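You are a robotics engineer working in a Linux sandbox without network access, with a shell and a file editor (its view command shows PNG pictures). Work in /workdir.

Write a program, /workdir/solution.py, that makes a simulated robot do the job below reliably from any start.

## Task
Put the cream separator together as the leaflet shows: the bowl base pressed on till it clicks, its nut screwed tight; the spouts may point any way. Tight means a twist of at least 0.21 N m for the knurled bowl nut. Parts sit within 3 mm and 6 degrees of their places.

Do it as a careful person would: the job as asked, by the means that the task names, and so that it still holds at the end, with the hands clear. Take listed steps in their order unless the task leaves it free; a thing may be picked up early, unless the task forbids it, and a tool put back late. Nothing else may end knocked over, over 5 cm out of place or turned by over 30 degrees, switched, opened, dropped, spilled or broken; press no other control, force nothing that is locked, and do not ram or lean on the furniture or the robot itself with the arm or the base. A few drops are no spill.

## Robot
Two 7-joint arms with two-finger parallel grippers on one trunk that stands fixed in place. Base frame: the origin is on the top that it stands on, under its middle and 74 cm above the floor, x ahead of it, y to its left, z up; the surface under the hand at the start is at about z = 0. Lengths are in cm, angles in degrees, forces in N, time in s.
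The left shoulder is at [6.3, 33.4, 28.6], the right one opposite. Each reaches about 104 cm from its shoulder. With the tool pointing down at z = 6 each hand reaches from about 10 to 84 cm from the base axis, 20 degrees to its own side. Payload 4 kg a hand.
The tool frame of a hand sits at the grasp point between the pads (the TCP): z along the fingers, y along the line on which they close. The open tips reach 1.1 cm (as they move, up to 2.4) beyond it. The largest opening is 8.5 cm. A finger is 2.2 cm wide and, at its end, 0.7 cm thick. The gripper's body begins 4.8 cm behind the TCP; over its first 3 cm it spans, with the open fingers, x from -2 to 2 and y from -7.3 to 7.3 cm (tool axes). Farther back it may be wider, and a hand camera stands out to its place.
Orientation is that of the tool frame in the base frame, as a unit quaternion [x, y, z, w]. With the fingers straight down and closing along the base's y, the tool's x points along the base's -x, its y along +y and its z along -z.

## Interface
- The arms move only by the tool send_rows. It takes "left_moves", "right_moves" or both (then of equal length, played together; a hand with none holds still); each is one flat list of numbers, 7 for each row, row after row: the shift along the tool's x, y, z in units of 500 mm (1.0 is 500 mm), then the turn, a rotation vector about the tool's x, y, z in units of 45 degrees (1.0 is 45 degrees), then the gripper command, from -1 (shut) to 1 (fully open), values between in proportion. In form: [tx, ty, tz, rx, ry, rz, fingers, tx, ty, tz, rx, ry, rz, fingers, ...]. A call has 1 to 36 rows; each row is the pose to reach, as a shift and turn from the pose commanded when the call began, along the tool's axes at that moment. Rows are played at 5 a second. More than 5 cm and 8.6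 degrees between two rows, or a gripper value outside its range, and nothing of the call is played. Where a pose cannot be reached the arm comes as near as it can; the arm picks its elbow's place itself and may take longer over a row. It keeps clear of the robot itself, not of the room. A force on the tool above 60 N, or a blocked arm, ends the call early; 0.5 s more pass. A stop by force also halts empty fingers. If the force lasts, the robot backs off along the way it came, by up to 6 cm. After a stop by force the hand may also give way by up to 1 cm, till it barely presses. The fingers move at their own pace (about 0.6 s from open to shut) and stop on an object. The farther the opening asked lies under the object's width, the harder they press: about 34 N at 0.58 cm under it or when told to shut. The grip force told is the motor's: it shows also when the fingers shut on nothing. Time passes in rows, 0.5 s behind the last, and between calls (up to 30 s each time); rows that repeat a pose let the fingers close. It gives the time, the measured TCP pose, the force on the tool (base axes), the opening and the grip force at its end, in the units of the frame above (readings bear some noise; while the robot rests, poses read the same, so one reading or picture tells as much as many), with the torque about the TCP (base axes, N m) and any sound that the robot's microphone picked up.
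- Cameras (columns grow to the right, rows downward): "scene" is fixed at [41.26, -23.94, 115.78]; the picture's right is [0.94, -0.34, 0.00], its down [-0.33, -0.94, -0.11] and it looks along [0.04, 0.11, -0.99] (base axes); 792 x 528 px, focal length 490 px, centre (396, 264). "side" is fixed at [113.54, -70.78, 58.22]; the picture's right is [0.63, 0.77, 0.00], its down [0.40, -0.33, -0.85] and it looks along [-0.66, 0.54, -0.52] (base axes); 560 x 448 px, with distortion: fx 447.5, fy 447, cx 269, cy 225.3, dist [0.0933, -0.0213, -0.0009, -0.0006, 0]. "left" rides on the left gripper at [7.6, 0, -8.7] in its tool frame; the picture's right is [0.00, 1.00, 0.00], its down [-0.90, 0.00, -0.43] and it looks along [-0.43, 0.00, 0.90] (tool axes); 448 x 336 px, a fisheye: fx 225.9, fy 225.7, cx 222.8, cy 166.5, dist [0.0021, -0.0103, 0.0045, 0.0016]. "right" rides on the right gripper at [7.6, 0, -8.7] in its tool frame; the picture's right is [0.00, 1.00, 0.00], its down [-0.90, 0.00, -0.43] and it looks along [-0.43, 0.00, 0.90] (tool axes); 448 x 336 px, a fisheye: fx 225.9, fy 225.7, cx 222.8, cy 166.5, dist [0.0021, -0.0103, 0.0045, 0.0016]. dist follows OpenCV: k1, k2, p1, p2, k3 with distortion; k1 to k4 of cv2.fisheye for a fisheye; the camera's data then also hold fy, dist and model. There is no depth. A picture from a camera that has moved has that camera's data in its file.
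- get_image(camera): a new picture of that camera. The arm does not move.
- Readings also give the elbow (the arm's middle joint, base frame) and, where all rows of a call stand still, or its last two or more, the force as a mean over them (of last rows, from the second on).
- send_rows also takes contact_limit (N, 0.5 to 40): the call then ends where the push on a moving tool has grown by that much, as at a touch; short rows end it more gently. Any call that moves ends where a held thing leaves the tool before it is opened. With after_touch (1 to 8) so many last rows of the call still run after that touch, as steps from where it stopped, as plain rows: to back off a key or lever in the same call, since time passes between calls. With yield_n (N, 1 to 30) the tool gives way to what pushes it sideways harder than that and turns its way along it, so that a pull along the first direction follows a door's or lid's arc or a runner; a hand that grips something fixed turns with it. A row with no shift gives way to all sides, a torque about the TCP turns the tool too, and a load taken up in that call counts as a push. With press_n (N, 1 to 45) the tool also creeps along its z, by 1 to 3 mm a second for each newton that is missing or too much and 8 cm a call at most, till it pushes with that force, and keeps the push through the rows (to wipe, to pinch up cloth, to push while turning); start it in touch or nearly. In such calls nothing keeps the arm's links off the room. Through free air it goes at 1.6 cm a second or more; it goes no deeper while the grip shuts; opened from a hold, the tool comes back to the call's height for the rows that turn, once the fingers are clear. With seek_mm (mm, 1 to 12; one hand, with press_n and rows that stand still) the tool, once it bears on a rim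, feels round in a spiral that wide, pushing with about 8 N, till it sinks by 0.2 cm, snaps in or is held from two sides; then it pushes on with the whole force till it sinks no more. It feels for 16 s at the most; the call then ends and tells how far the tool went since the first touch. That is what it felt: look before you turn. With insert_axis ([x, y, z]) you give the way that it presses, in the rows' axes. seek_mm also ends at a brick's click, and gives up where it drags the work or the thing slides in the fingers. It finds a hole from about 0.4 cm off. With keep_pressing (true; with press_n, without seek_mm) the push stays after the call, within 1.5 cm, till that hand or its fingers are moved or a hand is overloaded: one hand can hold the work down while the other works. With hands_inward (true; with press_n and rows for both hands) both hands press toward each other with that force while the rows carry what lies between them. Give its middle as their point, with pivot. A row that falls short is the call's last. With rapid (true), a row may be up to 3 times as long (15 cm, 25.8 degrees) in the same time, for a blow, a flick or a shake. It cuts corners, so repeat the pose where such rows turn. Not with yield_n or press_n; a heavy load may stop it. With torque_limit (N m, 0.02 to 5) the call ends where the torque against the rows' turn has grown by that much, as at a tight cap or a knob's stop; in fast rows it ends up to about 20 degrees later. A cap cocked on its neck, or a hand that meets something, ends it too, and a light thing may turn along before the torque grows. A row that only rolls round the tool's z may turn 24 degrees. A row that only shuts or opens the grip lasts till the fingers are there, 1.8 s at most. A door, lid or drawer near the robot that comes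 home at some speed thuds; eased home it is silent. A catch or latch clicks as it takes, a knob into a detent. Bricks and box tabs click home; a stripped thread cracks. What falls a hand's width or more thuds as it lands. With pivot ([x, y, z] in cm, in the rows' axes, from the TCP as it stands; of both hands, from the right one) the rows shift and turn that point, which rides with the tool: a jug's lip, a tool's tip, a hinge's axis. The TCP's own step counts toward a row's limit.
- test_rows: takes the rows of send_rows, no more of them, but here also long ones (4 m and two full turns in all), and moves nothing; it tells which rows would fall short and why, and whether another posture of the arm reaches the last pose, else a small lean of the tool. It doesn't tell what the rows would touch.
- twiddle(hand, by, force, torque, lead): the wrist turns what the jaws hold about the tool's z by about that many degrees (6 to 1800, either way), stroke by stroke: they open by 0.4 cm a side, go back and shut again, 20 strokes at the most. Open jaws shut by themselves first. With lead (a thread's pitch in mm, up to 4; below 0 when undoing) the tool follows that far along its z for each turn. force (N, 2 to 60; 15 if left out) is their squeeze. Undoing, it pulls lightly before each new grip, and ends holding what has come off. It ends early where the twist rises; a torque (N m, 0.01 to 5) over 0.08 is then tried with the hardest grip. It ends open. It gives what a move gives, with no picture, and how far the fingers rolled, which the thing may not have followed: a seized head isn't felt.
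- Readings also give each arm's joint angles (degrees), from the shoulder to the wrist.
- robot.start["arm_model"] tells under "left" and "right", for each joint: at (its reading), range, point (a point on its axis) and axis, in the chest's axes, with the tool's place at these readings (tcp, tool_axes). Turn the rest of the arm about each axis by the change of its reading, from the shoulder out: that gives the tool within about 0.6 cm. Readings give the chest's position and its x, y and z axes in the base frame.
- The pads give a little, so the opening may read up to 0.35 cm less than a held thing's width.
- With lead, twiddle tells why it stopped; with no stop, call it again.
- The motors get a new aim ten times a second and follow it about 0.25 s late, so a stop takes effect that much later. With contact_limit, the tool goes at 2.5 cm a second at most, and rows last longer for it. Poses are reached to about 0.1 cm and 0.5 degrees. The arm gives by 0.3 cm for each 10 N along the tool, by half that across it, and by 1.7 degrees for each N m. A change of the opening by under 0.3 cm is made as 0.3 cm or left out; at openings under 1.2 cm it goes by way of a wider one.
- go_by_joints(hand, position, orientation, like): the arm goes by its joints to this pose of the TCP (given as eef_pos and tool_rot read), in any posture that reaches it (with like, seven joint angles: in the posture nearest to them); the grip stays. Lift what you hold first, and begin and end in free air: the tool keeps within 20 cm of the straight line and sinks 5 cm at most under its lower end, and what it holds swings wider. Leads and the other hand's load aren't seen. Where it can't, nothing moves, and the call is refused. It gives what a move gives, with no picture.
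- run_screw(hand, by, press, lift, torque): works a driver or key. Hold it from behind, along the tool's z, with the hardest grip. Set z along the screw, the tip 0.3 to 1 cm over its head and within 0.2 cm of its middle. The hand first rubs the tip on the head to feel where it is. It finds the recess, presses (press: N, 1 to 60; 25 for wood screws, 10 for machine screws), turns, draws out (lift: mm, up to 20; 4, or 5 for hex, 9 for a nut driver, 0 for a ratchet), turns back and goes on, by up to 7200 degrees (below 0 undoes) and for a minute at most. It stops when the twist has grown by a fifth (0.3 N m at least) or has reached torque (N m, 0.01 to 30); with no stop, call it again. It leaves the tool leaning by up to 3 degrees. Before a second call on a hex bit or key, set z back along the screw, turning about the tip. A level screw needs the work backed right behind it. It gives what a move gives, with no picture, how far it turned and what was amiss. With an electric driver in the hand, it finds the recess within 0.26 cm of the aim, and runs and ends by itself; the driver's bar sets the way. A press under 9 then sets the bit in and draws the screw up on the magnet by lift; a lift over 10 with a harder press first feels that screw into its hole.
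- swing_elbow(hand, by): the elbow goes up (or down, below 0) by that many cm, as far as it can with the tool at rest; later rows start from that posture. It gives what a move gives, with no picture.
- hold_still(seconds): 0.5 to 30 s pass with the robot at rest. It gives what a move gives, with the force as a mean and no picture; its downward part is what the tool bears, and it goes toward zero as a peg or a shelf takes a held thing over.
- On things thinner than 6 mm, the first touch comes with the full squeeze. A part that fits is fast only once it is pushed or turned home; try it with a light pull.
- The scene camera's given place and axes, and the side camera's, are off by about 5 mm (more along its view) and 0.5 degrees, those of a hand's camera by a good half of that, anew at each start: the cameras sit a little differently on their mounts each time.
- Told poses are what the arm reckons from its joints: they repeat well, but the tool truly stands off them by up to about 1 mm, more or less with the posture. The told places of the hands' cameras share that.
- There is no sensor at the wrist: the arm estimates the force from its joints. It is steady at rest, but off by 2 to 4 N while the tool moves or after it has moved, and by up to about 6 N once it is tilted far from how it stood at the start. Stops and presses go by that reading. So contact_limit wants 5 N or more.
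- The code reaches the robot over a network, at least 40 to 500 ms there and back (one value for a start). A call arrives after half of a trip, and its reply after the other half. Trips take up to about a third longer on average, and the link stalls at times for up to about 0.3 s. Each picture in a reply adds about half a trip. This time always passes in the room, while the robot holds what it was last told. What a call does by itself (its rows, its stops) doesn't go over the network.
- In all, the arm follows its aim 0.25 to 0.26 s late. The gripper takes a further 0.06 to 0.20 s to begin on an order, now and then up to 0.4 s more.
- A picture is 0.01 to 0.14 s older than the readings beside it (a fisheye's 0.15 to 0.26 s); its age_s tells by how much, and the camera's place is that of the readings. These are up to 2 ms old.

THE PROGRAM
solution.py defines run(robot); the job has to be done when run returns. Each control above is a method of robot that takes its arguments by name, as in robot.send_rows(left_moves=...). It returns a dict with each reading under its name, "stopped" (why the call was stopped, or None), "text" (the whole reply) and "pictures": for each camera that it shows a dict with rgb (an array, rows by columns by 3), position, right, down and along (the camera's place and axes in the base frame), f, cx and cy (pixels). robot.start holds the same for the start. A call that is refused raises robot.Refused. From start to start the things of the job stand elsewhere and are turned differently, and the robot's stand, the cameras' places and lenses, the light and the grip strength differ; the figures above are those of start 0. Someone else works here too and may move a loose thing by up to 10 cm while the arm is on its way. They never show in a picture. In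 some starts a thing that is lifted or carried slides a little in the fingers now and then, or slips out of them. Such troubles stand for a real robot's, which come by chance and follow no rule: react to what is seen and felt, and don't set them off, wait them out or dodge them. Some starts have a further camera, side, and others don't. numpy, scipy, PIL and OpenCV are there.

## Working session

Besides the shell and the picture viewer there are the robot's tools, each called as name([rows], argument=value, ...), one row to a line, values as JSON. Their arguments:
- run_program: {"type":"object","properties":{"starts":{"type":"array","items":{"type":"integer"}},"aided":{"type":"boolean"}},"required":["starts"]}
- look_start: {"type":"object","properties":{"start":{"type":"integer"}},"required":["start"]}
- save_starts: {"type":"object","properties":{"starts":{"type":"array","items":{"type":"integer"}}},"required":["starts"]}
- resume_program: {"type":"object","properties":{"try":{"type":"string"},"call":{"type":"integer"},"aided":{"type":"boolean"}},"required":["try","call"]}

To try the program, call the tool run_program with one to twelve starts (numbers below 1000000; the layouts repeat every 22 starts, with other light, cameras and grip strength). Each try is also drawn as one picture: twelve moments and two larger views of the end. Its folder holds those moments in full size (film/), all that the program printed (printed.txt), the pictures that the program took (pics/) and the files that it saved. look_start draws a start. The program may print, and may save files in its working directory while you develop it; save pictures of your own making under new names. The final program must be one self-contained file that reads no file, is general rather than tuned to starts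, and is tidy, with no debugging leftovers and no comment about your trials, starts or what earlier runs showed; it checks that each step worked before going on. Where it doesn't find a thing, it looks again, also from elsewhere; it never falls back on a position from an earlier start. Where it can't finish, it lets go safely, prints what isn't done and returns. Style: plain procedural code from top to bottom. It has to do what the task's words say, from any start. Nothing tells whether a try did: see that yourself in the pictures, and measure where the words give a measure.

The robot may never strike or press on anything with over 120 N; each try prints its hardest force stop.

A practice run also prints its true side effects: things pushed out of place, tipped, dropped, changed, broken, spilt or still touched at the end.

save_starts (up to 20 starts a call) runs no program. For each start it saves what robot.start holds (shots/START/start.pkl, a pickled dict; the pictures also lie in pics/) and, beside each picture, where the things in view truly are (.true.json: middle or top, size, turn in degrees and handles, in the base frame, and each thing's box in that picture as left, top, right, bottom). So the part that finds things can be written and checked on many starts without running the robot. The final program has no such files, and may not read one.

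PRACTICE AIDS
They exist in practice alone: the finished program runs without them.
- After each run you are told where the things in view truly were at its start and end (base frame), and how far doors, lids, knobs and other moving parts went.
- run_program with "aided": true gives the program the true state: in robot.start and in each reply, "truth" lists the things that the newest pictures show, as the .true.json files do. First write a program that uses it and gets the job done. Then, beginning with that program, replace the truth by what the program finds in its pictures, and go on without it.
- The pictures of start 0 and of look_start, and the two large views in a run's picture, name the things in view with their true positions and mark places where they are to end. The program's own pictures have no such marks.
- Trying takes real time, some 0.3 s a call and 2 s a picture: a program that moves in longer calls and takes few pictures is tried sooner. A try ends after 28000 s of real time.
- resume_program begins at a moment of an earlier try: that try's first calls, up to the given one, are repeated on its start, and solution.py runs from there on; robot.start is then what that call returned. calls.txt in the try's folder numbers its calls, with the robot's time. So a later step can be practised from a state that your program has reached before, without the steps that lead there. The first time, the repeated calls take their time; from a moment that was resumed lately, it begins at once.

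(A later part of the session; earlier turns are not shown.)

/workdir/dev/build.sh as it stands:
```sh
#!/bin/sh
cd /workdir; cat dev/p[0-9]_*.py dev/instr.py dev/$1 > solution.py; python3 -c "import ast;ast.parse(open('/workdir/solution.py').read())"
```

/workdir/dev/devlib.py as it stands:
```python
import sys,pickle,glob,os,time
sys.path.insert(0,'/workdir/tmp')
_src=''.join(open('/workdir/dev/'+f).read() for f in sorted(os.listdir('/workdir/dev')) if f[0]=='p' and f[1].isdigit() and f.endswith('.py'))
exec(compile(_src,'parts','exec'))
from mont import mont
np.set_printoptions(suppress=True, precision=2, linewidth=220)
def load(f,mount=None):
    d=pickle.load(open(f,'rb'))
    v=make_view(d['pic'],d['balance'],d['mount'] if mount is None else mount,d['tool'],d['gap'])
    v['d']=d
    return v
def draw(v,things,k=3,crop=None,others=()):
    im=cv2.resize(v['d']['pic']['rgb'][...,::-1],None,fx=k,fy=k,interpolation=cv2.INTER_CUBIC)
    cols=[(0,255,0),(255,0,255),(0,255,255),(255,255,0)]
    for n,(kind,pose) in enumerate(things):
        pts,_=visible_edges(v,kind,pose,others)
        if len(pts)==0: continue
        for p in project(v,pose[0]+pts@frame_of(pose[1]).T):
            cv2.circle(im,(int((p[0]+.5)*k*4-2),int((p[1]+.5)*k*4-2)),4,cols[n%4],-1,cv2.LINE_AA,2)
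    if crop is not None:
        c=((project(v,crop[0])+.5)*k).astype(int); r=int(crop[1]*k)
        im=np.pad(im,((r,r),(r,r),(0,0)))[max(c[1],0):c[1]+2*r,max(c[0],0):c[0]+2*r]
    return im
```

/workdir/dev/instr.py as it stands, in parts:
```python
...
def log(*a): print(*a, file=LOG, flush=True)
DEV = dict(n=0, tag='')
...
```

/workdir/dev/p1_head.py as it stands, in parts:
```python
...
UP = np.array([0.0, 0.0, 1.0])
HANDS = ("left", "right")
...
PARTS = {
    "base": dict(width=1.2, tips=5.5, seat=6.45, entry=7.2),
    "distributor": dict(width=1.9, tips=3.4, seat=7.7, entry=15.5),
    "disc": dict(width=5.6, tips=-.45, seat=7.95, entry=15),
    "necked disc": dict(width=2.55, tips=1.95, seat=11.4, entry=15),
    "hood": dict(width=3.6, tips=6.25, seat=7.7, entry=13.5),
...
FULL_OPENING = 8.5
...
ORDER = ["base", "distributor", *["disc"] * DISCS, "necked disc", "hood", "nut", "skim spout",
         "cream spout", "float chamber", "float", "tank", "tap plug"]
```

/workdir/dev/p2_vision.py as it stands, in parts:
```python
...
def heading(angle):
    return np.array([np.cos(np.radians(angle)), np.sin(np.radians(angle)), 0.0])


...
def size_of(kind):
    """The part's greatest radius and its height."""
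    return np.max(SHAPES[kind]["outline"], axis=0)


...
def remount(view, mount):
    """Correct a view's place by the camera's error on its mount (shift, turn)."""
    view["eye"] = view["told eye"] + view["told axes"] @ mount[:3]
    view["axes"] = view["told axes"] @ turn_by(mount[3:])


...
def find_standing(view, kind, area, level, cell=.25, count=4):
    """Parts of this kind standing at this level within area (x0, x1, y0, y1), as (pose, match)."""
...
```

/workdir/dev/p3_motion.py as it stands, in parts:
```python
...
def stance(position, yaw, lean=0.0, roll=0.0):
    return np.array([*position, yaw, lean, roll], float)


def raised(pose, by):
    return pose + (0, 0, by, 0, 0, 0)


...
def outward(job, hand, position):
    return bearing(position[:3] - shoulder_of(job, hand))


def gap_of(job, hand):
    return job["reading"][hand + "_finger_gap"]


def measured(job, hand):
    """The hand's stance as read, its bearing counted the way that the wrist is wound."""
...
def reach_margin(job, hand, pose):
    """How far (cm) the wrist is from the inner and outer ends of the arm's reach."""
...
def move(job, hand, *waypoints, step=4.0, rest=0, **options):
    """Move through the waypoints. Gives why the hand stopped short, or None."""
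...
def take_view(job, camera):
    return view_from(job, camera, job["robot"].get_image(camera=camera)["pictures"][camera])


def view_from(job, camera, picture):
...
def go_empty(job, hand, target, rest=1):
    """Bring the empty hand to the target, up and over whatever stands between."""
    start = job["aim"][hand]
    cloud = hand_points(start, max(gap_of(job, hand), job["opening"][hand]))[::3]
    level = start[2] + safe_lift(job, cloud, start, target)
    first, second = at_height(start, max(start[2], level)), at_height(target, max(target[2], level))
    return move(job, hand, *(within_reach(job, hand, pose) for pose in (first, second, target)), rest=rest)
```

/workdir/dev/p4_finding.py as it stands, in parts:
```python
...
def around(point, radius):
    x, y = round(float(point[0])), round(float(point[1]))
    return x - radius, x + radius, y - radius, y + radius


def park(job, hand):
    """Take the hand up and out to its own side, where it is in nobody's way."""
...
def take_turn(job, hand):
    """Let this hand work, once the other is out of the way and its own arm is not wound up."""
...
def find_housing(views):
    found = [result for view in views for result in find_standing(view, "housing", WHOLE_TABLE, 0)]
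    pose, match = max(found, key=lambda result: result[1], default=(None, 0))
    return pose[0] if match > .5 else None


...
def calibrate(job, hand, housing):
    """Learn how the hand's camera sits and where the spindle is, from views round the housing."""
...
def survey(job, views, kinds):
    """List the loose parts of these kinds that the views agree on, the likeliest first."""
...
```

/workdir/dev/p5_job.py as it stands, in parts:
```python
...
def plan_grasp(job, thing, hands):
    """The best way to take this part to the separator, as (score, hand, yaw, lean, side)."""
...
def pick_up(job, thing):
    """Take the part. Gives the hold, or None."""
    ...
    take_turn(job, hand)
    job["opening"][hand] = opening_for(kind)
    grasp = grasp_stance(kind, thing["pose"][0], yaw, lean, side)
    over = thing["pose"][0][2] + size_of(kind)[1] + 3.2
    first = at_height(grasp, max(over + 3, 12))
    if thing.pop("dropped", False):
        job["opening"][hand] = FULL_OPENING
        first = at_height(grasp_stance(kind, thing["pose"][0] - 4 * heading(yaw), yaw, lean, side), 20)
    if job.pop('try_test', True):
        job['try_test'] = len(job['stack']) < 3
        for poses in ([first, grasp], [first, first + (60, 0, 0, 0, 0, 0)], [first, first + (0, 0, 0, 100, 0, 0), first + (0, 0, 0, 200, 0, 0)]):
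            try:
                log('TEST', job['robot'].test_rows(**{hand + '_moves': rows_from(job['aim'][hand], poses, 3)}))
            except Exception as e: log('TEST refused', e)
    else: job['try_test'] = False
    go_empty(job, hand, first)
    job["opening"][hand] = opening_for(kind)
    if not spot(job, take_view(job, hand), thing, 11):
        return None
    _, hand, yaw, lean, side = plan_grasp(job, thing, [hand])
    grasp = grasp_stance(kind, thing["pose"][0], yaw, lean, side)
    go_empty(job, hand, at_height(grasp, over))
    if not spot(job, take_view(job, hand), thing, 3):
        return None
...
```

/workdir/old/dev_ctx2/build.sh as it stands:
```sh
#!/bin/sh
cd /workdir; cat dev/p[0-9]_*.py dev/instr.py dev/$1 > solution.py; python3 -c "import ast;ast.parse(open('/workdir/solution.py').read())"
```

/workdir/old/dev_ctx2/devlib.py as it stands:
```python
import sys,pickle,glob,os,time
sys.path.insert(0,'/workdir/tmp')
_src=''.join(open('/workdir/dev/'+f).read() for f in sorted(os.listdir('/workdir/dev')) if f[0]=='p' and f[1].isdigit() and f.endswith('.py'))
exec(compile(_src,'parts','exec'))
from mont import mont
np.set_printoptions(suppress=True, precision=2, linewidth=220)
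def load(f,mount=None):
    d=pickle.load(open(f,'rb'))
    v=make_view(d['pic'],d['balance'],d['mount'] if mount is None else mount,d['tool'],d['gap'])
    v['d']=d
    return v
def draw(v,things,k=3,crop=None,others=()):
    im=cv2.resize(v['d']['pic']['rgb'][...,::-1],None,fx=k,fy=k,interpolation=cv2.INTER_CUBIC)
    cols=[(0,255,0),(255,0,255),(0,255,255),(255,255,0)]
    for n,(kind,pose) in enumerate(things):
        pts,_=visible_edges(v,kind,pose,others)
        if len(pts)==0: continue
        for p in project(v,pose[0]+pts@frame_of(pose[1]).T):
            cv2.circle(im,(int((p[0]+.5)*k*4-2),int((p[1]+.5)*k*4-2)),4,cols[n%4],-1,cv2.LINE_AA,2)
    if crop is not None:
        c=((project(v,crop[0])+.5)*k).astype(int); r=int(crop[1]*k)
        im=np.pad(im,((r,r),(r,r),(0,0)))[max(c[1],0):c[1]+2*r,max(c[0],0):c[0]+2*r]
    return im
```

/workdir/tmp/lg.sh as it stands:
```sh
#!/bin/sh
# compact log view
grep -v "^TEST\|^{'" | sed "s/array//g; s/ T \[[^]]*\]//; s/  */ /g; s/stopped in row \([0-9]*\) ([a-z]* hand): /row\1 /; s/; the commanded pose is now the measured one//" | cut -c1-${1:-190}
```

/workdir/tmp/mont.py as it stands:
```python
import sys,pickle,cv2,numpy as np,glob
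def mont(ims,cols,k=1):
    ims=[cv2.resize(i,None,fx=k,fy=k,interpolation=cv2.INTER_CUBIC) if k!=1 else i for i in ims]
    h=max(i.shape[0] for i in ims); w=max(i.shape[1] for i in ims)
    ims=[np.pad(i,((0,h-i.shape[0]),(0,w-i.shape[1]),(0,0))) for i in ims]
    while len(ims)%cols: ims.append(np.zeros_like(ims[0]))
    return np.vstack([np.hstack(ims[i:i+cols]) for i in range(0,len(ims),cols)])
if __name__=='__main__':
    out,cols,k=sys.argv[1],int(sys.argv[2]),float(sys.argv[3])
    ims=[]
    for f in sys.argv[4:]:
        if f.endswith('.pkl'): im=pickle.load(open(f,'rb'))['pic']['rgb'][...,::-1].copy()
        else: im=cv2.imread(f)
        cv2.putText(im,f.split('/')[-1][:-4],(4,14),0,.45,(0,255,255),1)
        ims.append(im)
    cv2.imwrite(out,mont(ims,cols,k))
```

View /workdir/runs/013_start11/film.png

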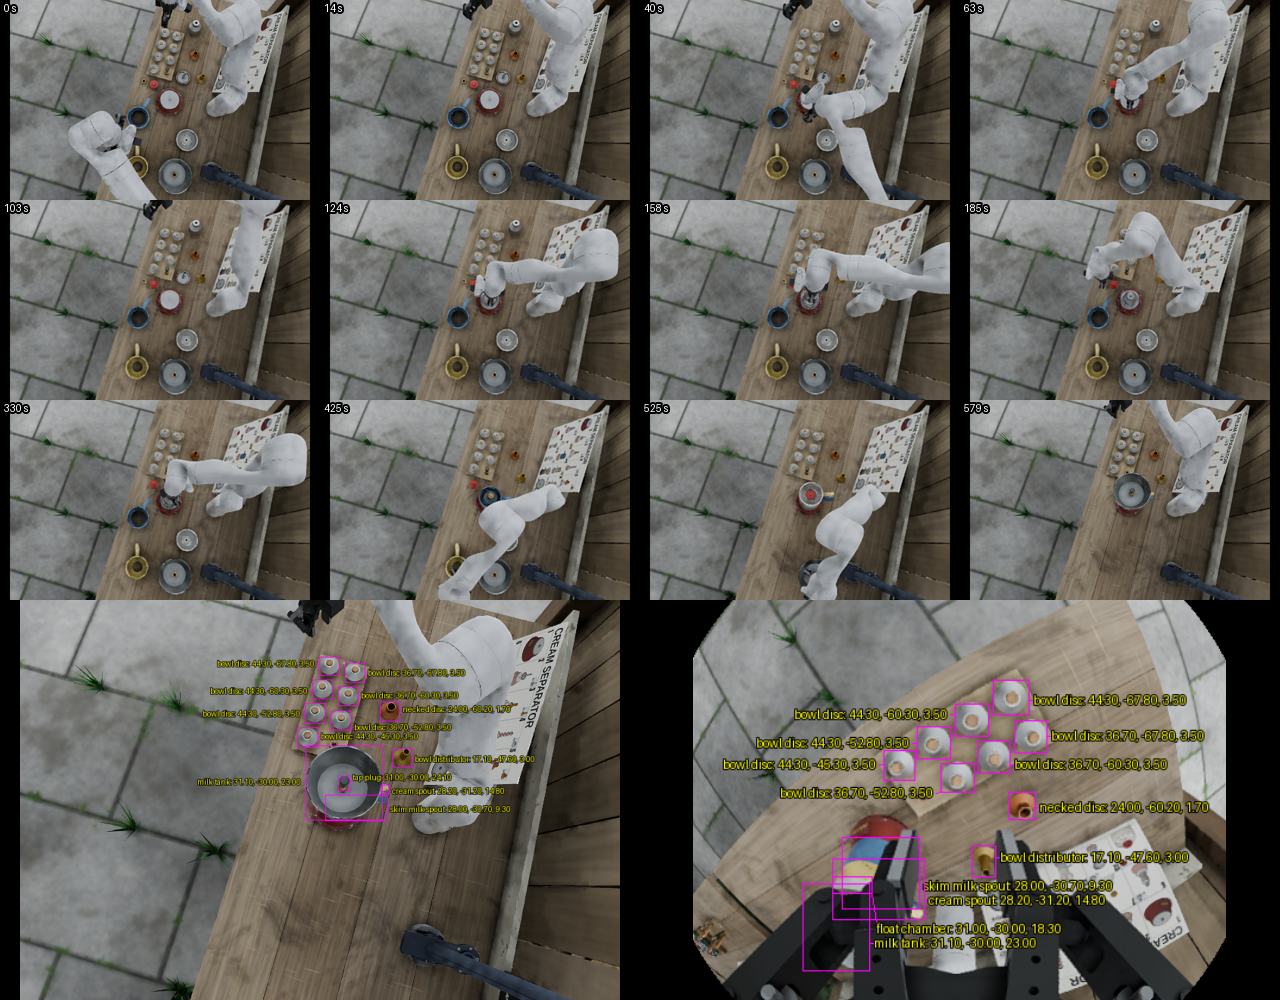

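```bash
cd /workdir; cat >> dev/devlib.py <<'E'

NAMES={'distributor':'bowl distributor','disc':'bowl disc','necked disc':'necked disc','hood':'bowl hood','skim spout':'skim milk spout','cream spout':'cream spout','float chamber':'float chamber','float':'milk float','tank':'milk tank','tap plug':'tap plug'}
KINDS={k.replace(' ',''):k for k in PARTS}
def true_entry(d,kind,near):
    ts=[t for t in (d['truth'] or []) if t['name']==NAMES.get(kind)]
    return min(ts,key=lambda t:np.linalg.norm(np.array(t['centre'])-near),default=None)
E
cat > tmp/t.py <<'E'
exec(open('/workdir/dev/devlib.py').read())
for R in sorted(glob.glob('runs/013_start*'))+['runs/012_start4','runs/012_start0','runs/012_start2']:
    out=[]; last=None
    for f in sorted(glob.glob(R+'/v*.pkl')):
        tag=f.split('_')[-1][:-4]
        if tag not in KINDS: continue
        d=pickle.load(open(f,'rb')); kind=KINDS[tag]
        if d['gap'] is None or d['hold'] is None or d['gap']>PARTS[kind]['width']+.4 or d['gap']<.2: continue
        t,Rm=d['tool']; foot=t+Rm@d['hold'][0]
        e=true_entry(d,kind,foot)
        if e is None or last==(tag,int(f.split('/v')[1][:3])//12) : continue
        if last and last[0]==tag and tag!='disc': continue
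        last=(tag,int(f.split('/v')[1][:3])//12)
        c=np.array(e['centre'])-foot-size_of(kind)[1]/2*UP
        out.append('%s %s z%+.2f t%d'%(tag[:5],'' if 'spout' in kind else np.round(c@Rm,1)[:2],c[2],e['tilt']))
    print(R[5:],'|'.join(out))
E
python3 tmp/t.py | sed 's/  */ /g'
```

```text
013_start1 hood [-0. 0.1] z+0.02 t0|skims z-0.10 t1|cream z-0.03 t0|float [0. 0.] z-0.06 t0|float [ 0.1 -0.1] z-0.03 t1|tank [ 0.1 -0.1] z+0.02 t0|tappl [ 0. -0.1] z+0.02 t0
013_start11 hood [ 0. -0.] z+0.06 t0|skims z+0.02 t0|cream z+0.04 t0|float [0.1 0.1] z-0.41 t0|float [ 0.1 -0. ] z-0.03 t0|tank [ 0.1 -0.2] z+0.01 t0|tappl [0. 0.1] z-0.00 t0
013_start12 hood [-0. -0.] z+0.09 t0|skims z-0.04 t0|cream z-0.01 t0|float [-0.1 -0. ] z+0.05 t0|float [ 0. -0.1] z+0.03 t0|tank [ 0.1 -0. ] z+0.06 t1|tappl [-0.1 -0. ] z+0.01 t0
013_start15 hood [-0.2 -0. ] z-0.72 t1|skims z-0.13 t0|cream z-0.16 t1|float [-0. -0.1] z-0.06 t0|float [-0.1 0. ] z-0.01 t0|tank [ 0. -0.1] z-0.00 t0|tappl [-0.1 0.1] z-0.07 t0
013_start2 hood [-0.1 -0. ] z+0.02 t0|skims z-0.05 t1|cream z-0.10 t1|float [ 0.1 -0.2] z-0.01 t0|float [-0.1 -0. ] z-0.00 t0|tank [0.2 0. ] z+0.04 t0|tappl [ 0. -0.1] z-0.00 t0
013_start5 hood [-0.1 0.1] z+0.03 t0|skims z-0.03 t0|cream z-0.06 t1|float [ 0.1 -0.1] z-0.09 t0|float [-0.2 -0.1] z+0.01 t0|tank [ 0.1 -0. ] z-0.02 t0|tappl [-0.1 -0. ] z-0.01 t0
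012_start4 distr [-0. -0.1] z-0.01 t0|disc [-0.1 -0.1] z+0.01 t1|disc [-0.1 -0. ] z-0.08 t1|disc [-0.1 -0.1] z+0.01 t0|disc [-0.1 -0. ] z-0.04 t2|disc [-0. -0.] z-0.08 t2|disc [-0.1 -0.1] z-1.64 t0|disc [-0.1 0. ] z-0.10 t1|disc [-0. -0.] z-0.10 t1|disc [-0. -0.] z-0.11 t1|disc [-0.2 -0.1] z-1.10 t1|necke [-0.1 -0.1] z-0.00 t0|hood [ 0. -0.1] z-0.08 t0|skims z-0.03 t0|cream z-0.17 t0|float [ 0.1 -0.2] z-0.03 t0
012_start0 
012_start2 distr [-0.1 -0.1] z+0.02 t0|disc [ 0.1 -0.1] z+0.03 t1|disc [ 0.1 -0. ] z+0.01 t1|disc [ 0. -0.1] z-0.06 t0|disc [ 0. -0.3] z-0.60 t4|disc [-0. -0.1] z+0.05 t1|disc [ 0. -0.1] z+0.03 t1|disc [ 0.1 -0. ] z+0.03 t2|disc [ 0.1 -0.2] z-0.58 t5
```

```bash
cd /workdir; cat > dev/e4.py <<'E'
NAMES={'distributor':'bowl distributor','disc':'bowl disc','necked disc':'necked disc','hood':'bowl hood','skim spout':'skim milk spout','cream spout':'cream spout','float chamber':'float chamber','float':'milk float','tank':'milk tank','tap plug':'tap plug'}
def run(robot):
    try: main(robot)
    except Exception:
        import traceback; log(traceback.format_exc())
def main(robot):
    job = dict(robot=robot, reading=robot.start, arms=robot.start['arm_model'], balance={}, mount={}, centre={}, stack=[], loose=[], hand=None, try_test=False)
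    job['aim'] = {h: measured(job, h) for h in HANDS}
    job['opening'] = {h: FULL_OPENING for h in HANDS}
    first = {c: view_from(job, c, robot.start['pictures'][c]) for c in robot.start['pictures']}
    housing = find_housing(first.values()); log(housing)
    rng = np.random.default_rng(int(abs(job['aim']['left'][0]) * 100))
    job['stack'].append(dict(kind='housing', pose=(housing, UP)))
    views = []
    for hand in HANDS:
        park(job, hand)
    views.append(take_view(job, 'scene'))
    for hand in HANDS:
        DEV['tag']='cal'
        if reach_margin(job, hand, stance(housing + 32 * UP, outward(job, hand, housing))) > 0:
            take_turn(job, hand)
            if calibrate(job, hand, housing):
                remount(first[hand], job['mount'][hand]); views.append(first[hand])
                DEV['tag']='survey'
                for turn in (40, -40):
                    go_empty(job, hand, stance(housing + 34 * UP - 8 * heading(outward(job, hand, housing)), outward(job, hand, housing) + turn, 12))
                    views.append(take_view(job, hand))
    survey(job, views[::-1], ORDER)
    log('survey', len(job['loose']))
    for thing in sorted(job['loose'], key=lambda t: ORDER.index(t['kind'])):
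        kind = thing['kind']; DEV['tag'] = kind
        if plan_grasp(job, thing, list(job['centre'])) is None: log('NOPLAN', thing); continue
        hold = pick_up(job, thing)
        hand = job['hand']
        if hold is None:
            move(job, hand, raised(job['aim'][hand], 8))
            continue
        origin = thing['pose'][0].copy()
        start = job['aim'][hand]
        up = rng.uniform(4, 14)
        real = move(job, hand, raised(start, 2.5), step=1) or move(job, hand, raised(start, up))
        if not real:
            job['opening'][hand] = max(gap_of(job, hand) + .45, 1.25)
            move(job, hand, raised(start, up + 3), step=.75, rest=1)
        job['opening'][hand] = FULL_OPENING
        DEV['tag'] = 'drop' + kind
        yaw = outward(job, hand, origin)
        n0 = DEV['n']
        seen = {}
        for a in (180, 60, -60):
            go_empty(job, hand, stance(origin * (1, 1, 0) + 20 * UP - 3 * heading(yaw) + 8 * heading(yaw + a), yaw))
            v = take_view(job, hand)
            for t in DEV['truth'] or []: seen[(t['name'], tuple(t['centre']))] = t
        twins = [o['pose'][0] for o in job['loose'] if o is not thing and o['kind'] == kind]
        cands = [t for t in seen.values() if t['name'] == NAMES.get(kind) and all(np.hypot(*(np.array(t['centre']) - w)[:2]) > 1.2 for w in twins)]
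        t = min(cands, key=lambda t: np.linalg.norm(np.array(t['centre']) - origin), default=None)
        if t:
            log('DROP', n0, kind, 'real' if real else '', 'h %.0f' % up, 'moved', np.array(t['centre'])[:2] - origin[:2], 'tilt', t['tilt'], t['foot_top_z'], t['centre'], t['yaw'])
            if 'spout' not in kind: thing['pose'] = (np.array([*t['centre'][:2], t['foot_top_z'][0]]), UP)
        else:
            found = find_standing(v, kind, around(origin, 20), 0, .2, 4)
            log('DROP', n0, kind, 'real' if real else '', 'h %.0f' % up, 'no truth', [(p[0] - origin, round(m, 2)) for p, m in found[:1]])
            if found and found[0][1] > .6: thing['pose'] = found[0][0]
    park(job, job['hand'])
    take_view(job, 'scene')
E
python3 - <<'E'
p='/workdir/dev/p5_job.py'; s=open(p).read()
a=s.index("    if job.pop('try_test', True):"); b=s.index("    go_empty(job, hand, first)")
s=s[:a]+s[b:]
open(p,'w').write(s)
E
sh dev/build.sh e4.py
```

```text
(no output)
```

run_program(starts=[4,6,7,9,10,13,21,25], aided=true)

```text
start 4: the program ran to its end; ended at 493 s after 331 calls; force stops 0; side effects: sep disc4 on the floor; picture: runs/014_start4/film.png
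truly, at the start (base frame, cm): bowl distributor middle [55.6, -35.7, 3.0], turned 123.0 degrees; bowl disc middle [79.2, -30.7, 3.5], turned 135.0 degrees; bowl disc middle [73.9, -25.4, 3.5], turned 135.0 degrees; bowl disc middle [68.6, -20.1, 3.5], turned 135.0 degrees; bowl disc middle [63.3, -14.8, 3.5], turned 135.0 degrees; bowl disc middle [73.9, -36.1, 3.5], turned 135.0 degrees; bowl disc middle [68.6, -30.8, 3.5], turned 135.0 degrees; bowl disc middle [63.3, -25.5, 3.5], turned 135.0 degrees; necked disc middle [62.0, -41.1, 1.7], turned 159.0 degrees; bowl hood middle [76.9, -46.5, 3.9], turned 113.0 degrees; skim milk spout middle [44.9, 2.8, 3.7], turned -45.0 degrees; cream spout middle [30.8, 16.5, 2.4], turned -45.0 degrees; float chamber middle [26.2, -3.8, 1.7], turned 132.0 degrees; milk float middle [53.6, -8.9, 1.2], turned 135.0 degrees; milk tank middle [13.2, 10.4, 3.6], turned 137.0 degrees; tap plug middle [58.0, -20.2, 5.1], turned 135.0 degrees
truly, at the end (base frame, cm): bowl distributor middle [55.5, -35.8, 3.0], turned 122.0 degrees; bowl disc middle [79.2, -30.7, 3.5], turned 135.0 degrees; bowl disc middle [74.5, -24.7, 3.8], turned 105.0 degrees; bowl disc middle [68.8, -20.0, 3.9], turned 134.0 degrees; bowl disc middle [134.5, -39.5, -73.1], turned 51.0 degrees; bowl disc middle [73.3, -30.8, 2.1], turned 140.0 degrees; bowl disc middle [72.6, -41.9, 1.5], turned -86.0 degrees; bowl disc middle [57.7, -44.6, 0.9], turned 89.0 degrees; necked disc middle [64.7, -47.3, 1.7], turned -130.0 degrees; bowl hood middle [76.9, -46.5, 3.9], turned 105.0 degrees; skim milk spout middle [43.3, 4.6, 3.7], turned -42.0 degrees; cream spout middle [29.0, 16.7, 2.4], turned -45.0 degrees; float chamber middle [26.5, -4.1, 1.7], turned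 132.0 degrees; milk float middle [53.6, -8.8, 1.2], turned 137.0 degrees; milk tank middle [13.2, 10.4, 3.6], turned 133.0 degrees; tap plug middle [56.2, -30.8, 1.1], turned 78.0 degrees

start 6: the program ran to its end; ended at 461 s after 314 calls; force stops 0; side effects: sep disc1 on the floor; picture: runs/014_start6/film.png
truly, at the start (base frame, cm): bowl distributor middle [30.2, -49.6, 3.0], turned 78.0 degrees; bowl disc middle [49.3, -62.7, 3.5], turned 90.0 degrees; bowl disc middle [49.3, -55.2, 3.5], turned 90.0 degrees; bowl disc middle [49.3, -47.7, 3.5], turned 90.0 degrees; bowl disc middle [49.3, -40.2, 3.5], turned 90.0 degrees; bowl disc middle [41.7, -62.7, 3.5], turned 90.0 degrees; bowl disc middle [41.7, -55.2, 3.5], turned 90.0 degrees; bowl disc middle [41.7, -47.7, 3.5], turned 90.0 degrees; necked disc middle [32.5, -59.2, 1.7], turned 99.0 degrees; bowl hood middle [29.3, -67.9, 3.9], turned 96.0 degrees; skim milk spout middle [48.9, -13.3, 3.7], turned -104.0 degrees; cream spout middle [47.9, 11.0, 2.4], turned -86.0 degrees; float chamber middle [22.9, -13.9, 1.7], turned 116.0 degrees; milk float middle [47.1, -30.6, 1.2], turned 82.0 degrees; milk tank middle [30.7, 12.0, 3.6], turned 91.0 degrees; tap plug middle [41.7, -40.2, 5.1], turned 90.0 degrees
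truly, at the end (base frame, cm): bowl distributor middle [30.1, -49.5, 3.0], turned 68.0 degrees; bowl disc middle [65.3, -56.8, -73.1], turned -151.0 degrees; bowl disc middle [48.9, -59.0, 3.4], turned 97.0 degrees; bowl disc middle [47.8, -48.4, 3.8], turned 96.0 degrees; bowl disc middle [55.6, -43.3, 0.9], turned 148.0 degrees; bowl disc middle [41.5, -62.8, 3.9], turned 98.0 degrees; bowl disc middle [41.7, -55.2, 3.5], turned 90.0 degrees; bowl disc middle [41.0, -47.5, 3.8], turned 69.0 degrees; necked disc middle [32.1, -59.8, 1.7], turned 91.0 degrees; bowl hood middle [29.2, -67.8, 3.9], turned 91.0 degrees; skim milk spout middle [45.0, -8.4, 3.7], turned -136.0 degrees; cream spout middle [43.1, 15.0, 2.4], turned -109.0 degrees; float chamber middle [22.3, -13.7, 1.7], turned 115.0 degrees; milk float middle [47.2, -30.8, 1.2], turned 77.0 degrees; milk tank middle [30.7, 11.9, 3.6], turned 88.0 degrees; tap plug middle [41.7, -40.2, 5.1], turned 102.0 degrees

start 7: the program ran to its end; ended at 384 s after 313 calls; force stops 0; side effects: none; picture: runs/014_start7/film.png
truly, at the start (base frame, cm): bowl distributor middle [33.3, -53.2, 3.0], turned 93.0 degrees; bowl disc middle [54.3, -67.8, 3.5], turned 90.0 degrees; bowl disc middle [54.3, -60.3, 3.5], turned 90.0 degrees; bowl disc middle [54.3, -52.8, 3.5], turned 90.0 degrees; bowl disc middle [54.3, -45.3, 3.5], turned 90.0 degrees; bowl disc middle [46.7, -67.8, 3.5], turned 90.0 degrees; bowl disc middle [46.7, -60.3, 3.5], turned 90.0 degrees; bowl disc middle [46.7, -52.8, 3.5], turned 90.0 degrees; necked disc middle [33.2, -64.2, 1.7], turned 77.0 degrees; bowl hood middle [37.3, -73.6, 3.9], turned 111.0 degrees; skim milk spout middle [54.5, -18.1, 3.7],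 turned -94.0 degrees; cream spout middle [53.4, 7.5, 2.4], turned -89.0 degrees; float chamber middle [34.5, -11.4, 1.7], turned 84.0 degrees; milk float middle [52.3, -36.2, 1.2], turned 70.0 degrees; milk tank middle [34.9, 8.0, 3.6], turned 112.0 degrees; tap plug middle [46.7, -45.3, 5.1], turned 90.0 degrees
truly, at the end (base frame, cm): bowl distributor middle [33.1, -53.0, 3.0], turned 95.0 degrees; bowl disc middle [58.0, -80.5, 0.9], turned 162.0 degrees; bowl disc middle [49.2, -51.1, 2.9], turned -48.0 degrees; bowl disc middle [54.7, -52.3, 3.8], turned 100.0 degrees; bowl disc middle [51.3, -48.8, 2.5], turned -151.0 degrees; bowl disc middle [47.4, -67.0, 3.8], turned 93.0 degrees; bowl disc middle [45.3, -59.0, 3.8], turned 66.0 degrees; bowl disc middle [39.2, -48.2, 0.9], turned 6.0 degrees; necked disc middle [33.1, -64.0, 1.7], turned 77.0 degrees; bowl hood middle [37.4, -73.5, 3.9], turned 113.0 degrees; skim milk spout middle [53.5, -16.0, 3.7], turned -102.0 degrees; cream spout middle [52.2, 8.4, 2.4], turned -94.0 degrees; float chamber middle [34.1, -10.7, 1.7], turned 84.0 degrees; milk float middle [52.1, -36.2, 1.2], turned 73.0 degrees; milk tank middle [34.9, 8.0, 3.6], turned 112.0 degrees; tap plug middle [43.1, -43.7, 2.1], turned 61.0 degrees

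start 9: the program ran to its end; ended at 393 s after 307 calls; force stops 0; side effects: sep disc2 on the floor; picture: runs/014_start9/film.png
truly, at the start (base frame, cm): bowl distributor middle [37.5, -35.2, 3.0], turned 101.0 degrees; bowl disc middle [79.2, -30.7, 3.5], turned 135.0 degrees; bowl disc middle [73.9, -25.4, 3.5], turned 135.0 degrees; bowl disc middle [68.6, -20.1, 3.5], turned 135.0 degrees; bowl disc middle [63.3, -14.8, 3.5], turned 135.0 degrees; bowl disc middle [73.9, -36.1, 3.5], turned 135.0 degrees; bowl disc middle [68.6, -30.8, 3.5], turned 135.0 degrees; bowl disc middle [63.3, -25.5, 3.5], turned 135.0 degrees; necked disc middle [45.5, -45.1, 1.7], turned 165.0 degrees; bowl hood middle [70.1, -48.6, 3.9], turned 146.0 degrees; skim milk spout middle [44.0, 3.9, 3.7], turned -43.0 degrees; cream spout middle [31.4, 18.9, 2.4], turned -45.0 degrees; float chamber middle [29.2, -4.1, 1.7], turned 124.0 degrees; milk float middle [53.6, -8.8, 1.2], turned 148.0 degrees; milk tank middle [15.3, 7.4, 3.6], turned 128.0 degrees; tap plug middle [58.0, -20.2, 5.1], turned 135.0 degrees
truly, at the end (base frame, cm): bowl distributor middle [37.7, -35.3, 3.0], turned 111.0 degrees; bowl disc middle [82.0, -36.1, 1.6], turned 57.0 degrees; bowl disc middle [134.5, 0.5, -73.1], turned 12.0 degrees; bowl disc middle [69.3, -10.9, 0.9], turned -140.0 degrees; bowl disc middle [63.4, -19.6, 2.1], turned -46.0 degrees; bowl disc middle [56.0, -28.4, 0.9], turned 10.0 degrees; bowl disc middle [68.5, -25.5, 2.1], turned -161.0 degrees; bowl disc middle [63.5, -24.4, 3.8], turned 125.0 degrees; necked disc middle [45.3, -45.1, 1.7], turned 159.0 degrees; bowl hood middle [68.4, -49.1, 3.9], turned 145.0 degrees; skim milk spout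 middle [41.6, 4.7, 3.7], turned -50.0 degrees; cream spout middle [31.0, 19.4, 2.4], turned -49.0 degrees; float chamber middle [28.6, -2.5, 1.7], turned 122.0 degrees; milk float middle [53.3, -9.1, 1.2], turned 148.0 degrees; milk tank middle [15.3, 7.4, 3.6], turned 128.0 degrees; tap plug middle [58.0, -20.2, 5.1], turned 135.0 degrees

start 10: the program ran to its end; ended at 459 s after 318 calls; force stops 0; side effects: sep disc2 on the floor; sep disc4 on the floor; picture: runs/014_start10/film.png
truly, at the start (base frame, cm): bowl distributor middle [33.1, -49.9, 3.0], turned 76.0 degrees; bowl disc middle [49.3, -62.7, 3.5], turned 90.0 degrees; bowl disc middle [49.3, -55.2, 3.5], turned 90.0 degrees; bowl disc middle [49.3, -47.7, 3.5], turned 90.0 degrees; bowl disc middle [49.3, -40.2, 3.5], turned 90.0 degrees; bowl disc middle [41.7, -62.7, 3.5], turned 90.0 degrees; bowl disc middle [41.7, -55.2, 3.5], turned 90.0 degrees; bowl disc middle [41.7, -47.7, 3.5], turned 90.0 degrees; necked disc middle [30.8, -59.1, 1.7], turned 88.0 degrees; bowl hood middle [31.8, -70.9, 3.9], turned 60.0 degrees; skim milk spout middle [47.7, -12.1, 3.7], turned -96.0 degrees; cream spout middle [48.3, 12.5, 2.4], turned -95.0 degrees; float chamber middle [20.9, -10.7, 1.7], turned 65.0 degrees; milk float middle [46.2, -31.0, 1.2], turned 90.0 degrees; milk tank middle [24.4, 13.0, 3.6], turned 110.0 degrees; tap plug middle [41.7, -40.2, 5.1], turned 90.0 degrees
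truly, at the end (base frame, cm): bowl distributor middle [32.4, -47.7, 3.0], turned 77.0 degrees; bowl disc middle [49.4, -62.8, 3.5], turned 91.0 degrees; bowl disc middle [79.0, 0.8, -73.1], turned -95.0 degrees; bowl disc middle [45.5, -51.6, 2.1], turned 145.0 degrees; bowl disc middle [76.9, -53.4, -73.1], turned -98.0 degrees; bowl disc middle [37.7, -73.5, 0.9], turned -152.0 degrees; bowl disc middle [45.0, -59.4, 2.1], turned -36.0 degrees; bowl disc middle [34.5, -36.1, 0.9], turned -51.0 degrees; necked disc middle [30.7, -59.1, 1.7], turned 94.0 degrees; bowl hood middle [31.7, -70.9, 3.9], turned 54.0 degrees; skim milk spout middle [44.4, -8.3, 3.7], turned -121.0 degrees; cream spout middle [46.5, 13.9, 2.4], turned -101.0 degrees; float chamber middle [19.9, -10.1, 1.7], turned 64.0 degrees; milk float middle [46.1, -31.6, 1.2], turned 87.0 degrees; milk tank middle [24.1, 13.4, 3.6], turned 109.0 degrees; tap plug middle [41.7, -40.2, 5.1], turned 140.0 degrees

start 13: the program ran to its end; ended at 377 s after 304 calls; force stops 0; side effects: sep disc3 on the floor; picture: runs/014_start13/film.png
truly, at the start (base frame, cm): bowl distributor middle [38.0, -53.7, 3.0], turned 77.0 degrees; bowl disc middle [54.3, -67.8, 3.5], turned 90.0 degrees; bowl disc middle [54.3, -60.3, 3.5], turned 90.0 degrees; bowl disc middle [54.3, -52.8, 3.5], turned 90.0 degrees; bowl disc middle [54.3, -45.3, 3.5], turned 90.0 degrees; bowl disc middle [46.7, -67.8, 3.5], turned 90.0 degrees; bowl disc middle [46.7, -60.3, 3.5], turned 90.0 degrees; bowl disc middle [46.7, -52.8, 3.5], turned 90.0 degrees; necked disc middle [30.9, -63.0, 1.7], turned 53.0 degrees; bowl hood middle [36.7, -76.5, 3.9], turned 113.0 degrees; skim milk spout middle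 [54.5, -20.5, 3.7], turned -103.0 degrees; cream spout middle [50.6, 6.3, 2.4], turned -87.0 degrees; float chamber middle [24.4, -17.2, 1.7], turned 99.0 degrees; milk float middle [50.8, -36.7, 1.2], turned 87.0 degrees; milk tank middle [27.1, 3.7, 3.6], turned 86.0 degrees; tap plug middle [46.7, -45.3, 5.1], turned 90.0 degrees
truly, at the end (base frame, cm): bowl distributor middle [37.8, -53.7, 3.0], turned 73.0 degrees; bowl disc middle [55.1, -79.8, 0.9], turned -49.0 degrees; bowl disc middle [51.6, -64.5, 2.1], turned -158.0 degrees; bowl disc middle [76.1, -40.4, -73.1], turned -139.0 degrees; bowl disc middle [54.4, -45.4, 3.9], turned 77.0 degrees; bowl disc middle [42.5, -63.5, 2.6], turned -155.0 degrees; bowl disc middle [39.1, -64.5, 0.9], turned 124.0 degrees; bowl disc middle [46.5, -52.8, 3.9], turned 98.0 degrees; necked disc middle [31.2, -64.2, 1.7], turned 66.0 degrees; bowl hood middle [36.6, -76.5, 3.9], turned 118.0 degrees; skim milk spout middle [52.2, -15.8, 3.7], turned -117.0 degrees; cream spout middle [45.6, 10.3, 2.4], turned -110.0 degrees; float chamber middle [26.3, -23.8, 1.7], turned 101.0 degrees; milk float middle [50.7, -36.8, 1.2], turned 86.0 degrees; milk tank middle [27.2, 3.6, 3.6], turned 82.0 degrees; tap plug middle [46.7, -45.3, 5.1], turned 72.0 degrees

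start 21: the program ran to its end; ended at 366 s after 302 calls; force stops 0; side effects: none; picture: runs/014_start21/film.png
truly, at the start (base frame, cm): bowl distributor middle [35.2, 17.1, 3.0], turned 60.0 degrees; bowl disc middle [54.3, -7.8, 3.5], turned 90.0 degrees; bowl disc middle [54.3, -0.3, 3.5], turned 90.0 degrees; bowl disc middle [54.3, 7.2, 3.5], turned 90.0 degrees; bowl disc middle [54.3, 14.7, 3.5], turned 90.0 degrees; bowl disc middle [46.7, -7.8, 3.5], turned 90.0 degrees; bowl disc middle [46.7, -0.3, 3.5], turned 90.0 degrees; bowl disc middle [46.7, 7.2, 3.5], turned 90.0 degrees; necked disc middle [34.0, -2.7, 1.7], turned 98.0 degrees; bowl hood middle [31.4, -12.9, 3.9], turned 92.0 degrees; skim milk spout middle [53.2, 41.2, 3.7], turned -99.0 degrees; cream spout middle [53.4, 65.5, 2.4], turned -75.0 degrees; float chamber middle [34.4, 45.8, 1.7], turned 113.0 degrees; milk float middle [51.7, 25.1, 1.2], turned 66.0 degrees; milk tank middle [28.3, 65.5, 3.6], turned 67.0 degrees; tap plug middle [46.7, 14.7, 5.1], turned 90.0 degrees
truly, at the end (base frame, cm):

start 25: the program ran to its end; ended at 418 s after 321 calls; force stops 0; side effects: sep disc1 on the floor; picture: runs/014_start25/film.png
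truly, at the start (base frame, cm): bowl distributor middle [37.1, -4.6, 3.0], turned 80.0 degrees; bowl disc middle [54.3, -17.8, 3.5], turned 90.0 degrees; bowl disc middle [54.3, -10.3, 3.5], turned 90.0 degrees; bowl disc middle [54.3, -2.8, 3.5], turned 90.0 degrees; bowl disc middle [54.3, 4.7, 3.5], turned 90.0 degrees; bowl disc middle [46.7, -17.8, 3.5], turned 90.0 degrees; bowl disc middle [46.7, -10.3, 3.5], turned 90.0 degrees; bowl disc middle [46.7, -2.8, 3.5], turned 90.0 degrees; necked disc middle [33.7, -12.7, 1.7], turned 93.0 degrees; bowl hood middle [32.1, -25.7, 3.9], turned 58.0 degrees; skim milk spout middle [52.9, 31.0, 3.7], turned -102.0 degrees; cream spout middle [46.4, 56.4, 2.4], turned -67.0 degrees; float chamber middle [31.8, 35.8, 1.7], turned 58.0 degrees; milk float middle [50.8, 13.4, 1.2], turned 83.0 degrees; milk tank middle [26.7, 55.2, 3.6], turned 94.0 degrees; tap plug middle [46.7, 4.7, 5.1], turned 90.0 degrees
truly, at the end (base frame, cm): bowl distributor middle [37.0, -4.6, 3.0], turned 77.0 degrees; bowl disc middle [131.4, -157.7, -73.1], turned 50.0 degrees; bowl disc middle [48.9, -12.5, 2.7], turned 130.0 degrees; bowl disc middle [54.4, -3.2, 3.8], turned 84.0 degrees; bowl disc middle [50.4, 6.0, 2.1], turned 104.0 degrees; bowl disc middle [53.9, -27.2, 0.9], turned -84.0 degrees; bowl disc middle [40.2, -9.3, 0.9], turned 66.0 degrees; bowl disc middle [45.0, -6.6, 2.1], turned 126.0 degrees; necked disc middle [33.7, -12.8, 1.7], turned 94.0 degrees; bowl hood middle [32.2, -25.7, 3.9], turned 56.0 degrees; skim milk spout middle [51.7, 36.3, 3.7], turned -113.0 degrees; cream spout middle [45.8, 57.7, 2.4], turned -77.0 degrees; float chamber middle [32.0, 35.3, 1.7], turned 58.0 degrees; milk float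 middle [50.8, 13.3, 1.2], turned 80.0 degrees; milk tank middle [26.7, 55.2, 3.6], turned 94.0 degrees; tap plug middle [46.7, 4.8, 5.1], turned 105.0 degrees
```

```bash
cd /workdir; grep "NOPLAN\|Traceback\|survey\|refused\|out of reach" runs/014_start*/log.txt | cut -c1-200 | grep -v "survey 18"; grep "^DROP" runs/014_start*/log.txt | sed 's/runs.014_start//; s/.log.txt:DROP//; s/array//g' | python3 -c "
import sys,re,collections
D=collections.defaultdict(list)
for l in sys.stdin:
    m=re.match(r'(\d+) (\d+) ([a-z ]+?) +(real)? *h (\d+) (.*)',l)
    s,n,k,real,h,rest=m.groups()
    m2=re.match(r'moved \[(.*?)\] tilt (\d+) \[(.*?),',rest)
    if m2:
        x,y=map(float,m2.group(1).split()); D[k].append('%s#%s%s h%s d%.0f t%s z%s'%(s,n,'REAL' if real else '',h,(x*x+y*y)**.5,m2.group(2),m2.group(3)))
    else: D[k].append('%s#%s%s h%s %s'%(s,n,'REAL' if real else '',h,re.sub(' +',' ',rest[9:50]).strip()))
for k in D: print(k,'|'.join(D[k]))
"
```

```text
runs/014_start13/log.txt:  #38 t=76.0 r [ 44.62 -57.63  38.93 -31.47   0.09  -0.33] F [-0.5, 2.7, -2.5] T [-0.36, -0.05, 0.03] gap 8.47 0.1 J [-176  -42  -86   65  -46  110   40] ['right hand out of r
runs/014_start7/log.txt:survey 17
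base 10#33 h7 [(([-0.12, -0.14, 0. ]), 0.85)]|13#31 h13 [(([ 0.09, -0.12, 0. ]), 0.79)]|21#31 h8 [(([-0.34, -0.01, 0. ]), 0.85)]|25#48 h8 [(([0.05, 0.06, 0. ]), 0.85)]|4#48 h14 [(([-0.04, -0.05, 0. ]), 0.78)]|6#31 h7 [(([ 0.05, -0.13, 0. ]), 0.8)]|7#33 h9 [(([ 0.05, -0.16, 0. ]), 0.84)]
distributor 10#50 h4 d2 t0 z0.0|13#50 h11 d0 t0 z0.0|21#48 h13 d2 t0 z0.0|25#65 h8 d0 t0 z0.0|4#65 h7 d0 t0 z0.0|6#48 h6 d0 t0 z0.0|7#50 h5 d0 t0 z0.0|9#53 h5 d0 t0 z0.0
disc 10#67 h7 d5 t175 z1.0|10#84 h12 d22 t0 z2.6|10#101 h10 d6 t171 z0.9|10#118 h5 d11 t180 z0.0|10#135 h11 d28 t180 z-74.0|10#152 h14 d14 t0 z0.0|13#67 h13 d8 t180 z0.0|13#84 h5 d0 t43 z0.9|13#101 h7 d0 t41 z0.6|13#118 h13 d25 t179 z-74.0|13#135 h5 d6 t157 z0.2|13#152 h10 d12 t0 z0.0|13#169 h11 d6 t160 z0.6|21#65 h13 d1 t41 z0.8|21#82 h5 d15 t0 z2.6|21#99 h12 d13 t150 z-1.1|21#116 h7 [(([ 7.99, -7.14, -2.62]), 0.67)]|21#136 h4 [(([ -8.51, -15.32, -2.62]), 0.68)]|25#82 h12 d7 t0 z0.0|25#99 h7 d7 t135 z-0.2|25#116 h6 d6 t146 z0.0|25#133 h6 d4 t175 z1.1|25#150 h7 d4 t0 z1.2|25#167 h14 d10 t0 z0.0|25#184 h5 d1 t47 z0.8|4#82 h14 d17 t0 z2.6|4#99 h5 d0 t42 z0.6|4#116 h8 d30 t180 z0.0|4#133 h9 d12 t148 z-1.3|4#153 h12 d5 t0 z1.2|4#170 h4 d1 t43 z0.4|6#65 h4 d2 t41 z0.8|6#82 h6 d7 t180 z0.0|6#99 h12 d11 t0 z2.6|6#116 h4 d1 t44 z1.1|6#133 h13 d4 t31 z0.9|6#150 h4 d0 t45 z0.5|7#67 h10 d9 t180 z0.0|7#84 h5 d1 t46 z0.3|7#101 h14 d9 t148 z-0.2|7#118 h5 d5 t163 z0.4|7#135 h12 d1 t42 z0.4|7#152 h6 d2 t41 z0.6|7#169 h7 d13 t0 z0.0|9#70 h5 d0 t44 z0.5|9#87 h5 d9 t180 z0.0|9#104 h9 d20 t180 z0.0|9#121 h7 d5 t180 z1.2|9#138 h11 d5 t180 z1.2|9#155 h8 d6 t15 z-0.2|9#172 h12 d66 t0 z-74.0
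necked disc 10#174 h6 d0 t0 z0.0|13#186 h6 d1 t0 z0.0|21#158 h8 [(([0.37, 0.18, 0. ]), 0.78)]|25#201 h13 d0 t0 z0.0|4#187 h12 d7 t180 z0.0|6#170 h12 d1 t0 z0.0|7#186 h13 d0 t0 z0.0|9#189 h10 d0 t0 z0.0
hood 10#191 h9 d0 t0 z0.0|13#203 h13 d0 t0 z0.0|21#175 h8 [(([0.15, 0.06, 0. ]), 0.86)]|25#218 h6 d0 t0 z0.0|4#204 h12 d0 t0 z0.0|6#187 h12 d0 t0 z0.0|7#203 h8 d0 t0 z0.0|9#206 h13 d2 t0 z0.0
nut 10#208 h9 [(([0.04, 0.04, 0. ]), 0.85)]|21#192 h11 [(([-0.42, -0.46, 0. ]), 0.79)]|4#221 h12 [(([-0.05, -0.16, 0. ]), 0.85)]|6#204 h6 [(([ 0.1 , -0.41, 0. ]), 0.76)]|7#220 h13 [(([-0.18, 0.48, 0. ]), 0.84)]|9#223 h12 [(([-1.26, 5.34, 0. ]), 0.74)]
skim spout 10#225 h9 d4 t0 z0.0|13#223 h6 d3 t0 z0.0|21#209 h14 [(([-3.12, 7.15, 0. ]), 0.87)]|25#242 h6 d3 t0 z0.0|4#238 h11 d1 t0 z0.0|6#221 h11 d5 t0 z0.0|7#237 h6 d2 t0 z0.0|9#240 h4 d1 t0 z0.0
cream spout 10#242 h4 d3 t0 z0.0|13#240 h13 d5 t0 z0.0|21#226 h5 [(([-1.15, 1.61, 0. ]), 0.74)]|25#259 h8 d2 t0 z0.0|4#255 h9 d3 t0 z0.0|6#238 h14 d5 t0 z0.0|7#254 h4 d2 t0 z0.0|9#257 h9 d3 t0 z0.0
float chamber 10#259 h8 d1 t0 z0.0|21#243 h5 [(([ 0.56, -0.41, 0. ]), 0.89)]|25#276 h10 d0 t0 z0.0|4#272 h13 d0 t0 z0.0|6#255 h8 d1 t0 z0.0|7#271 h13 d1 t0 z0.0|9#274 h13 d2 t0 z0.0
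float 10#276 h13 d1 t0 z0.0|13#262 h4 d0 t0 z0.0|21#260 h4 [(([-0.03, -0.04, 0. ]), 0.81)]|25#293 h10 d0 t0 z0.0|4#289 h8 d0 t0 z0.0|6#272 h7 d0 t0 z0.0|7#288 h7 d0 t0 z0.0|9#291 h5 d0 t0 z0.0
tank 10#293 h8 d0 t0 z0.0|13#279 h11 d0 t0 z0.0|21#277 h13 [(([ 0.06, -0.14, 0. ]), 0.59)]|4#306 h11 d0 t0 z0.0|6#289 h13 d0 t0 z0.0
tap plug 10#310 h10 d0 t0 z1.4|13#296 h9 d0 t0 z1.4|21#294 h4 [(([-0.29, 0.6 , -1.4 ]), 0.61)]|25#313 h7 d0 t0 z1.4|4#323 h7 d11 t89 z-0.5|6#306 h10 d0 t0 z1.4|7#305 h13 d4 t110 z-0.4
```

```bash
cd /workdir; f() { ls runs/014_start$1/v$(printf %03d $(($2+$3)))_*; }; python3 tmp/mont.py tmp/m.png 4 1.05 $(f 13 84 4) $(f 13 101 6) $(f 13 135 4) $(f 10 67 6) $(f 7 84 4) $(f 7 101 4) $(f 25 99 6) $(f 9 121 4) $(f 4 187 4) $(f 4 323 4) $(f 7 305 4) $(f 9 155 4); for s in 9 13 25 7; do echo == $s; grep "^plan\|^spot\|^gripped\|^DROP" runs/014_start$s/log.txt | awk '/^plan/{if(b&&!d)print b; b=$0; d=0; next} /^DROP/{d=1} {b=b"\n"$0} END{if(!d)print b}' | grep -v "^plan disc" | tmp/lg.sh 200; done
```

```text
== 9
plan base right 4.713485297055029 0 0
spot base [ 48.96 -29.96 0. ] [(([ 48.99, -29.77, 0. ]), 0.85)]
spot base [ 48.99 -29.77 0. ] [(([ 49.03, -29.73, 0. ]), 0.09), (([ 49.23, -26.44, 0. ]), 0.83)]
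plan tank right 78.79381299893699 0 0
spot tank [14.26 7.04 0. ] [(([14.18, 6.96, 0. ]), 0.16), (([15.4 , 7.42, 0. ]), 0.63), (([28.28, -2.4 , 0. ]), 0.18)]
spot tank [15.4 7.42 0. ] [(([15.33, 7.41, 0. ]), 0.44), (([15.44, 7.73, 0. ]), 0.43), (([24.59, -2.89, 0. ]), 0.36)]
plan tap plug right 14.450433699999621 0 0
spot tap plug [ 57.18 -20.35 1.4 ] [(([ 57.01, -20.45, 1.4 ]), 0.13), (([ 58.38, -19.93, 1.4 ]), 0.39), (([ 64.08, -19.41, 1.4 ]), 0.31)]
== 13
plan nut right -0.9086003168551566 0 0
spot nut [ 57.94 -34.39 0. ] [(([ 57.89, -34.37, 0. ]), 0.47), (([ 57.89, -34.37, 0. ]), 0.47), (([ 54.18, -52.93, 0. ]), 0.23)]
plan float chamber right 56.45280606763571 0 -1
spot float chamber [ 24.52 -17.2 0. ] [(([ 24.41, -17.22, 0. ]), 0.89)]
spot float chamber [ 24.41 -17.22 0. ] [(([ 24.34, -17.24, 0. ]), 0.09), (([ 26.4 , -23.37, 0. ]), 0.5), (([ 23.51, -21.15, 0. ]), 0.15)]
== 25
plan nut left -20.871584778661816 0 0
spot nut [59.08 13.32 0. ] [(([59. , 13.24, 0. ]), 0.55), (([59. , 13.24, 0. ]), 0.55), (([46.56, -2.72, 0. ]), 0.24)]
spot nut [59. 13.24 0. ] [(([59.03, 13.2 , 0. ]), 0.46), (([59.03, 13.2 , 0. ]), 0.46), (([68.21, 23.2 , 0. ]), 0.15)]
plan tank left 46.00778786768833 0 0
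spot tank [26.27 54.14 0. ] [(([26.42, 54.46, 0. ]), 0.24), (([26.63, 55.18, 0. ]), 0.43), (([31.54, 35.81, 0. ]), 0.16)]
== 7
```

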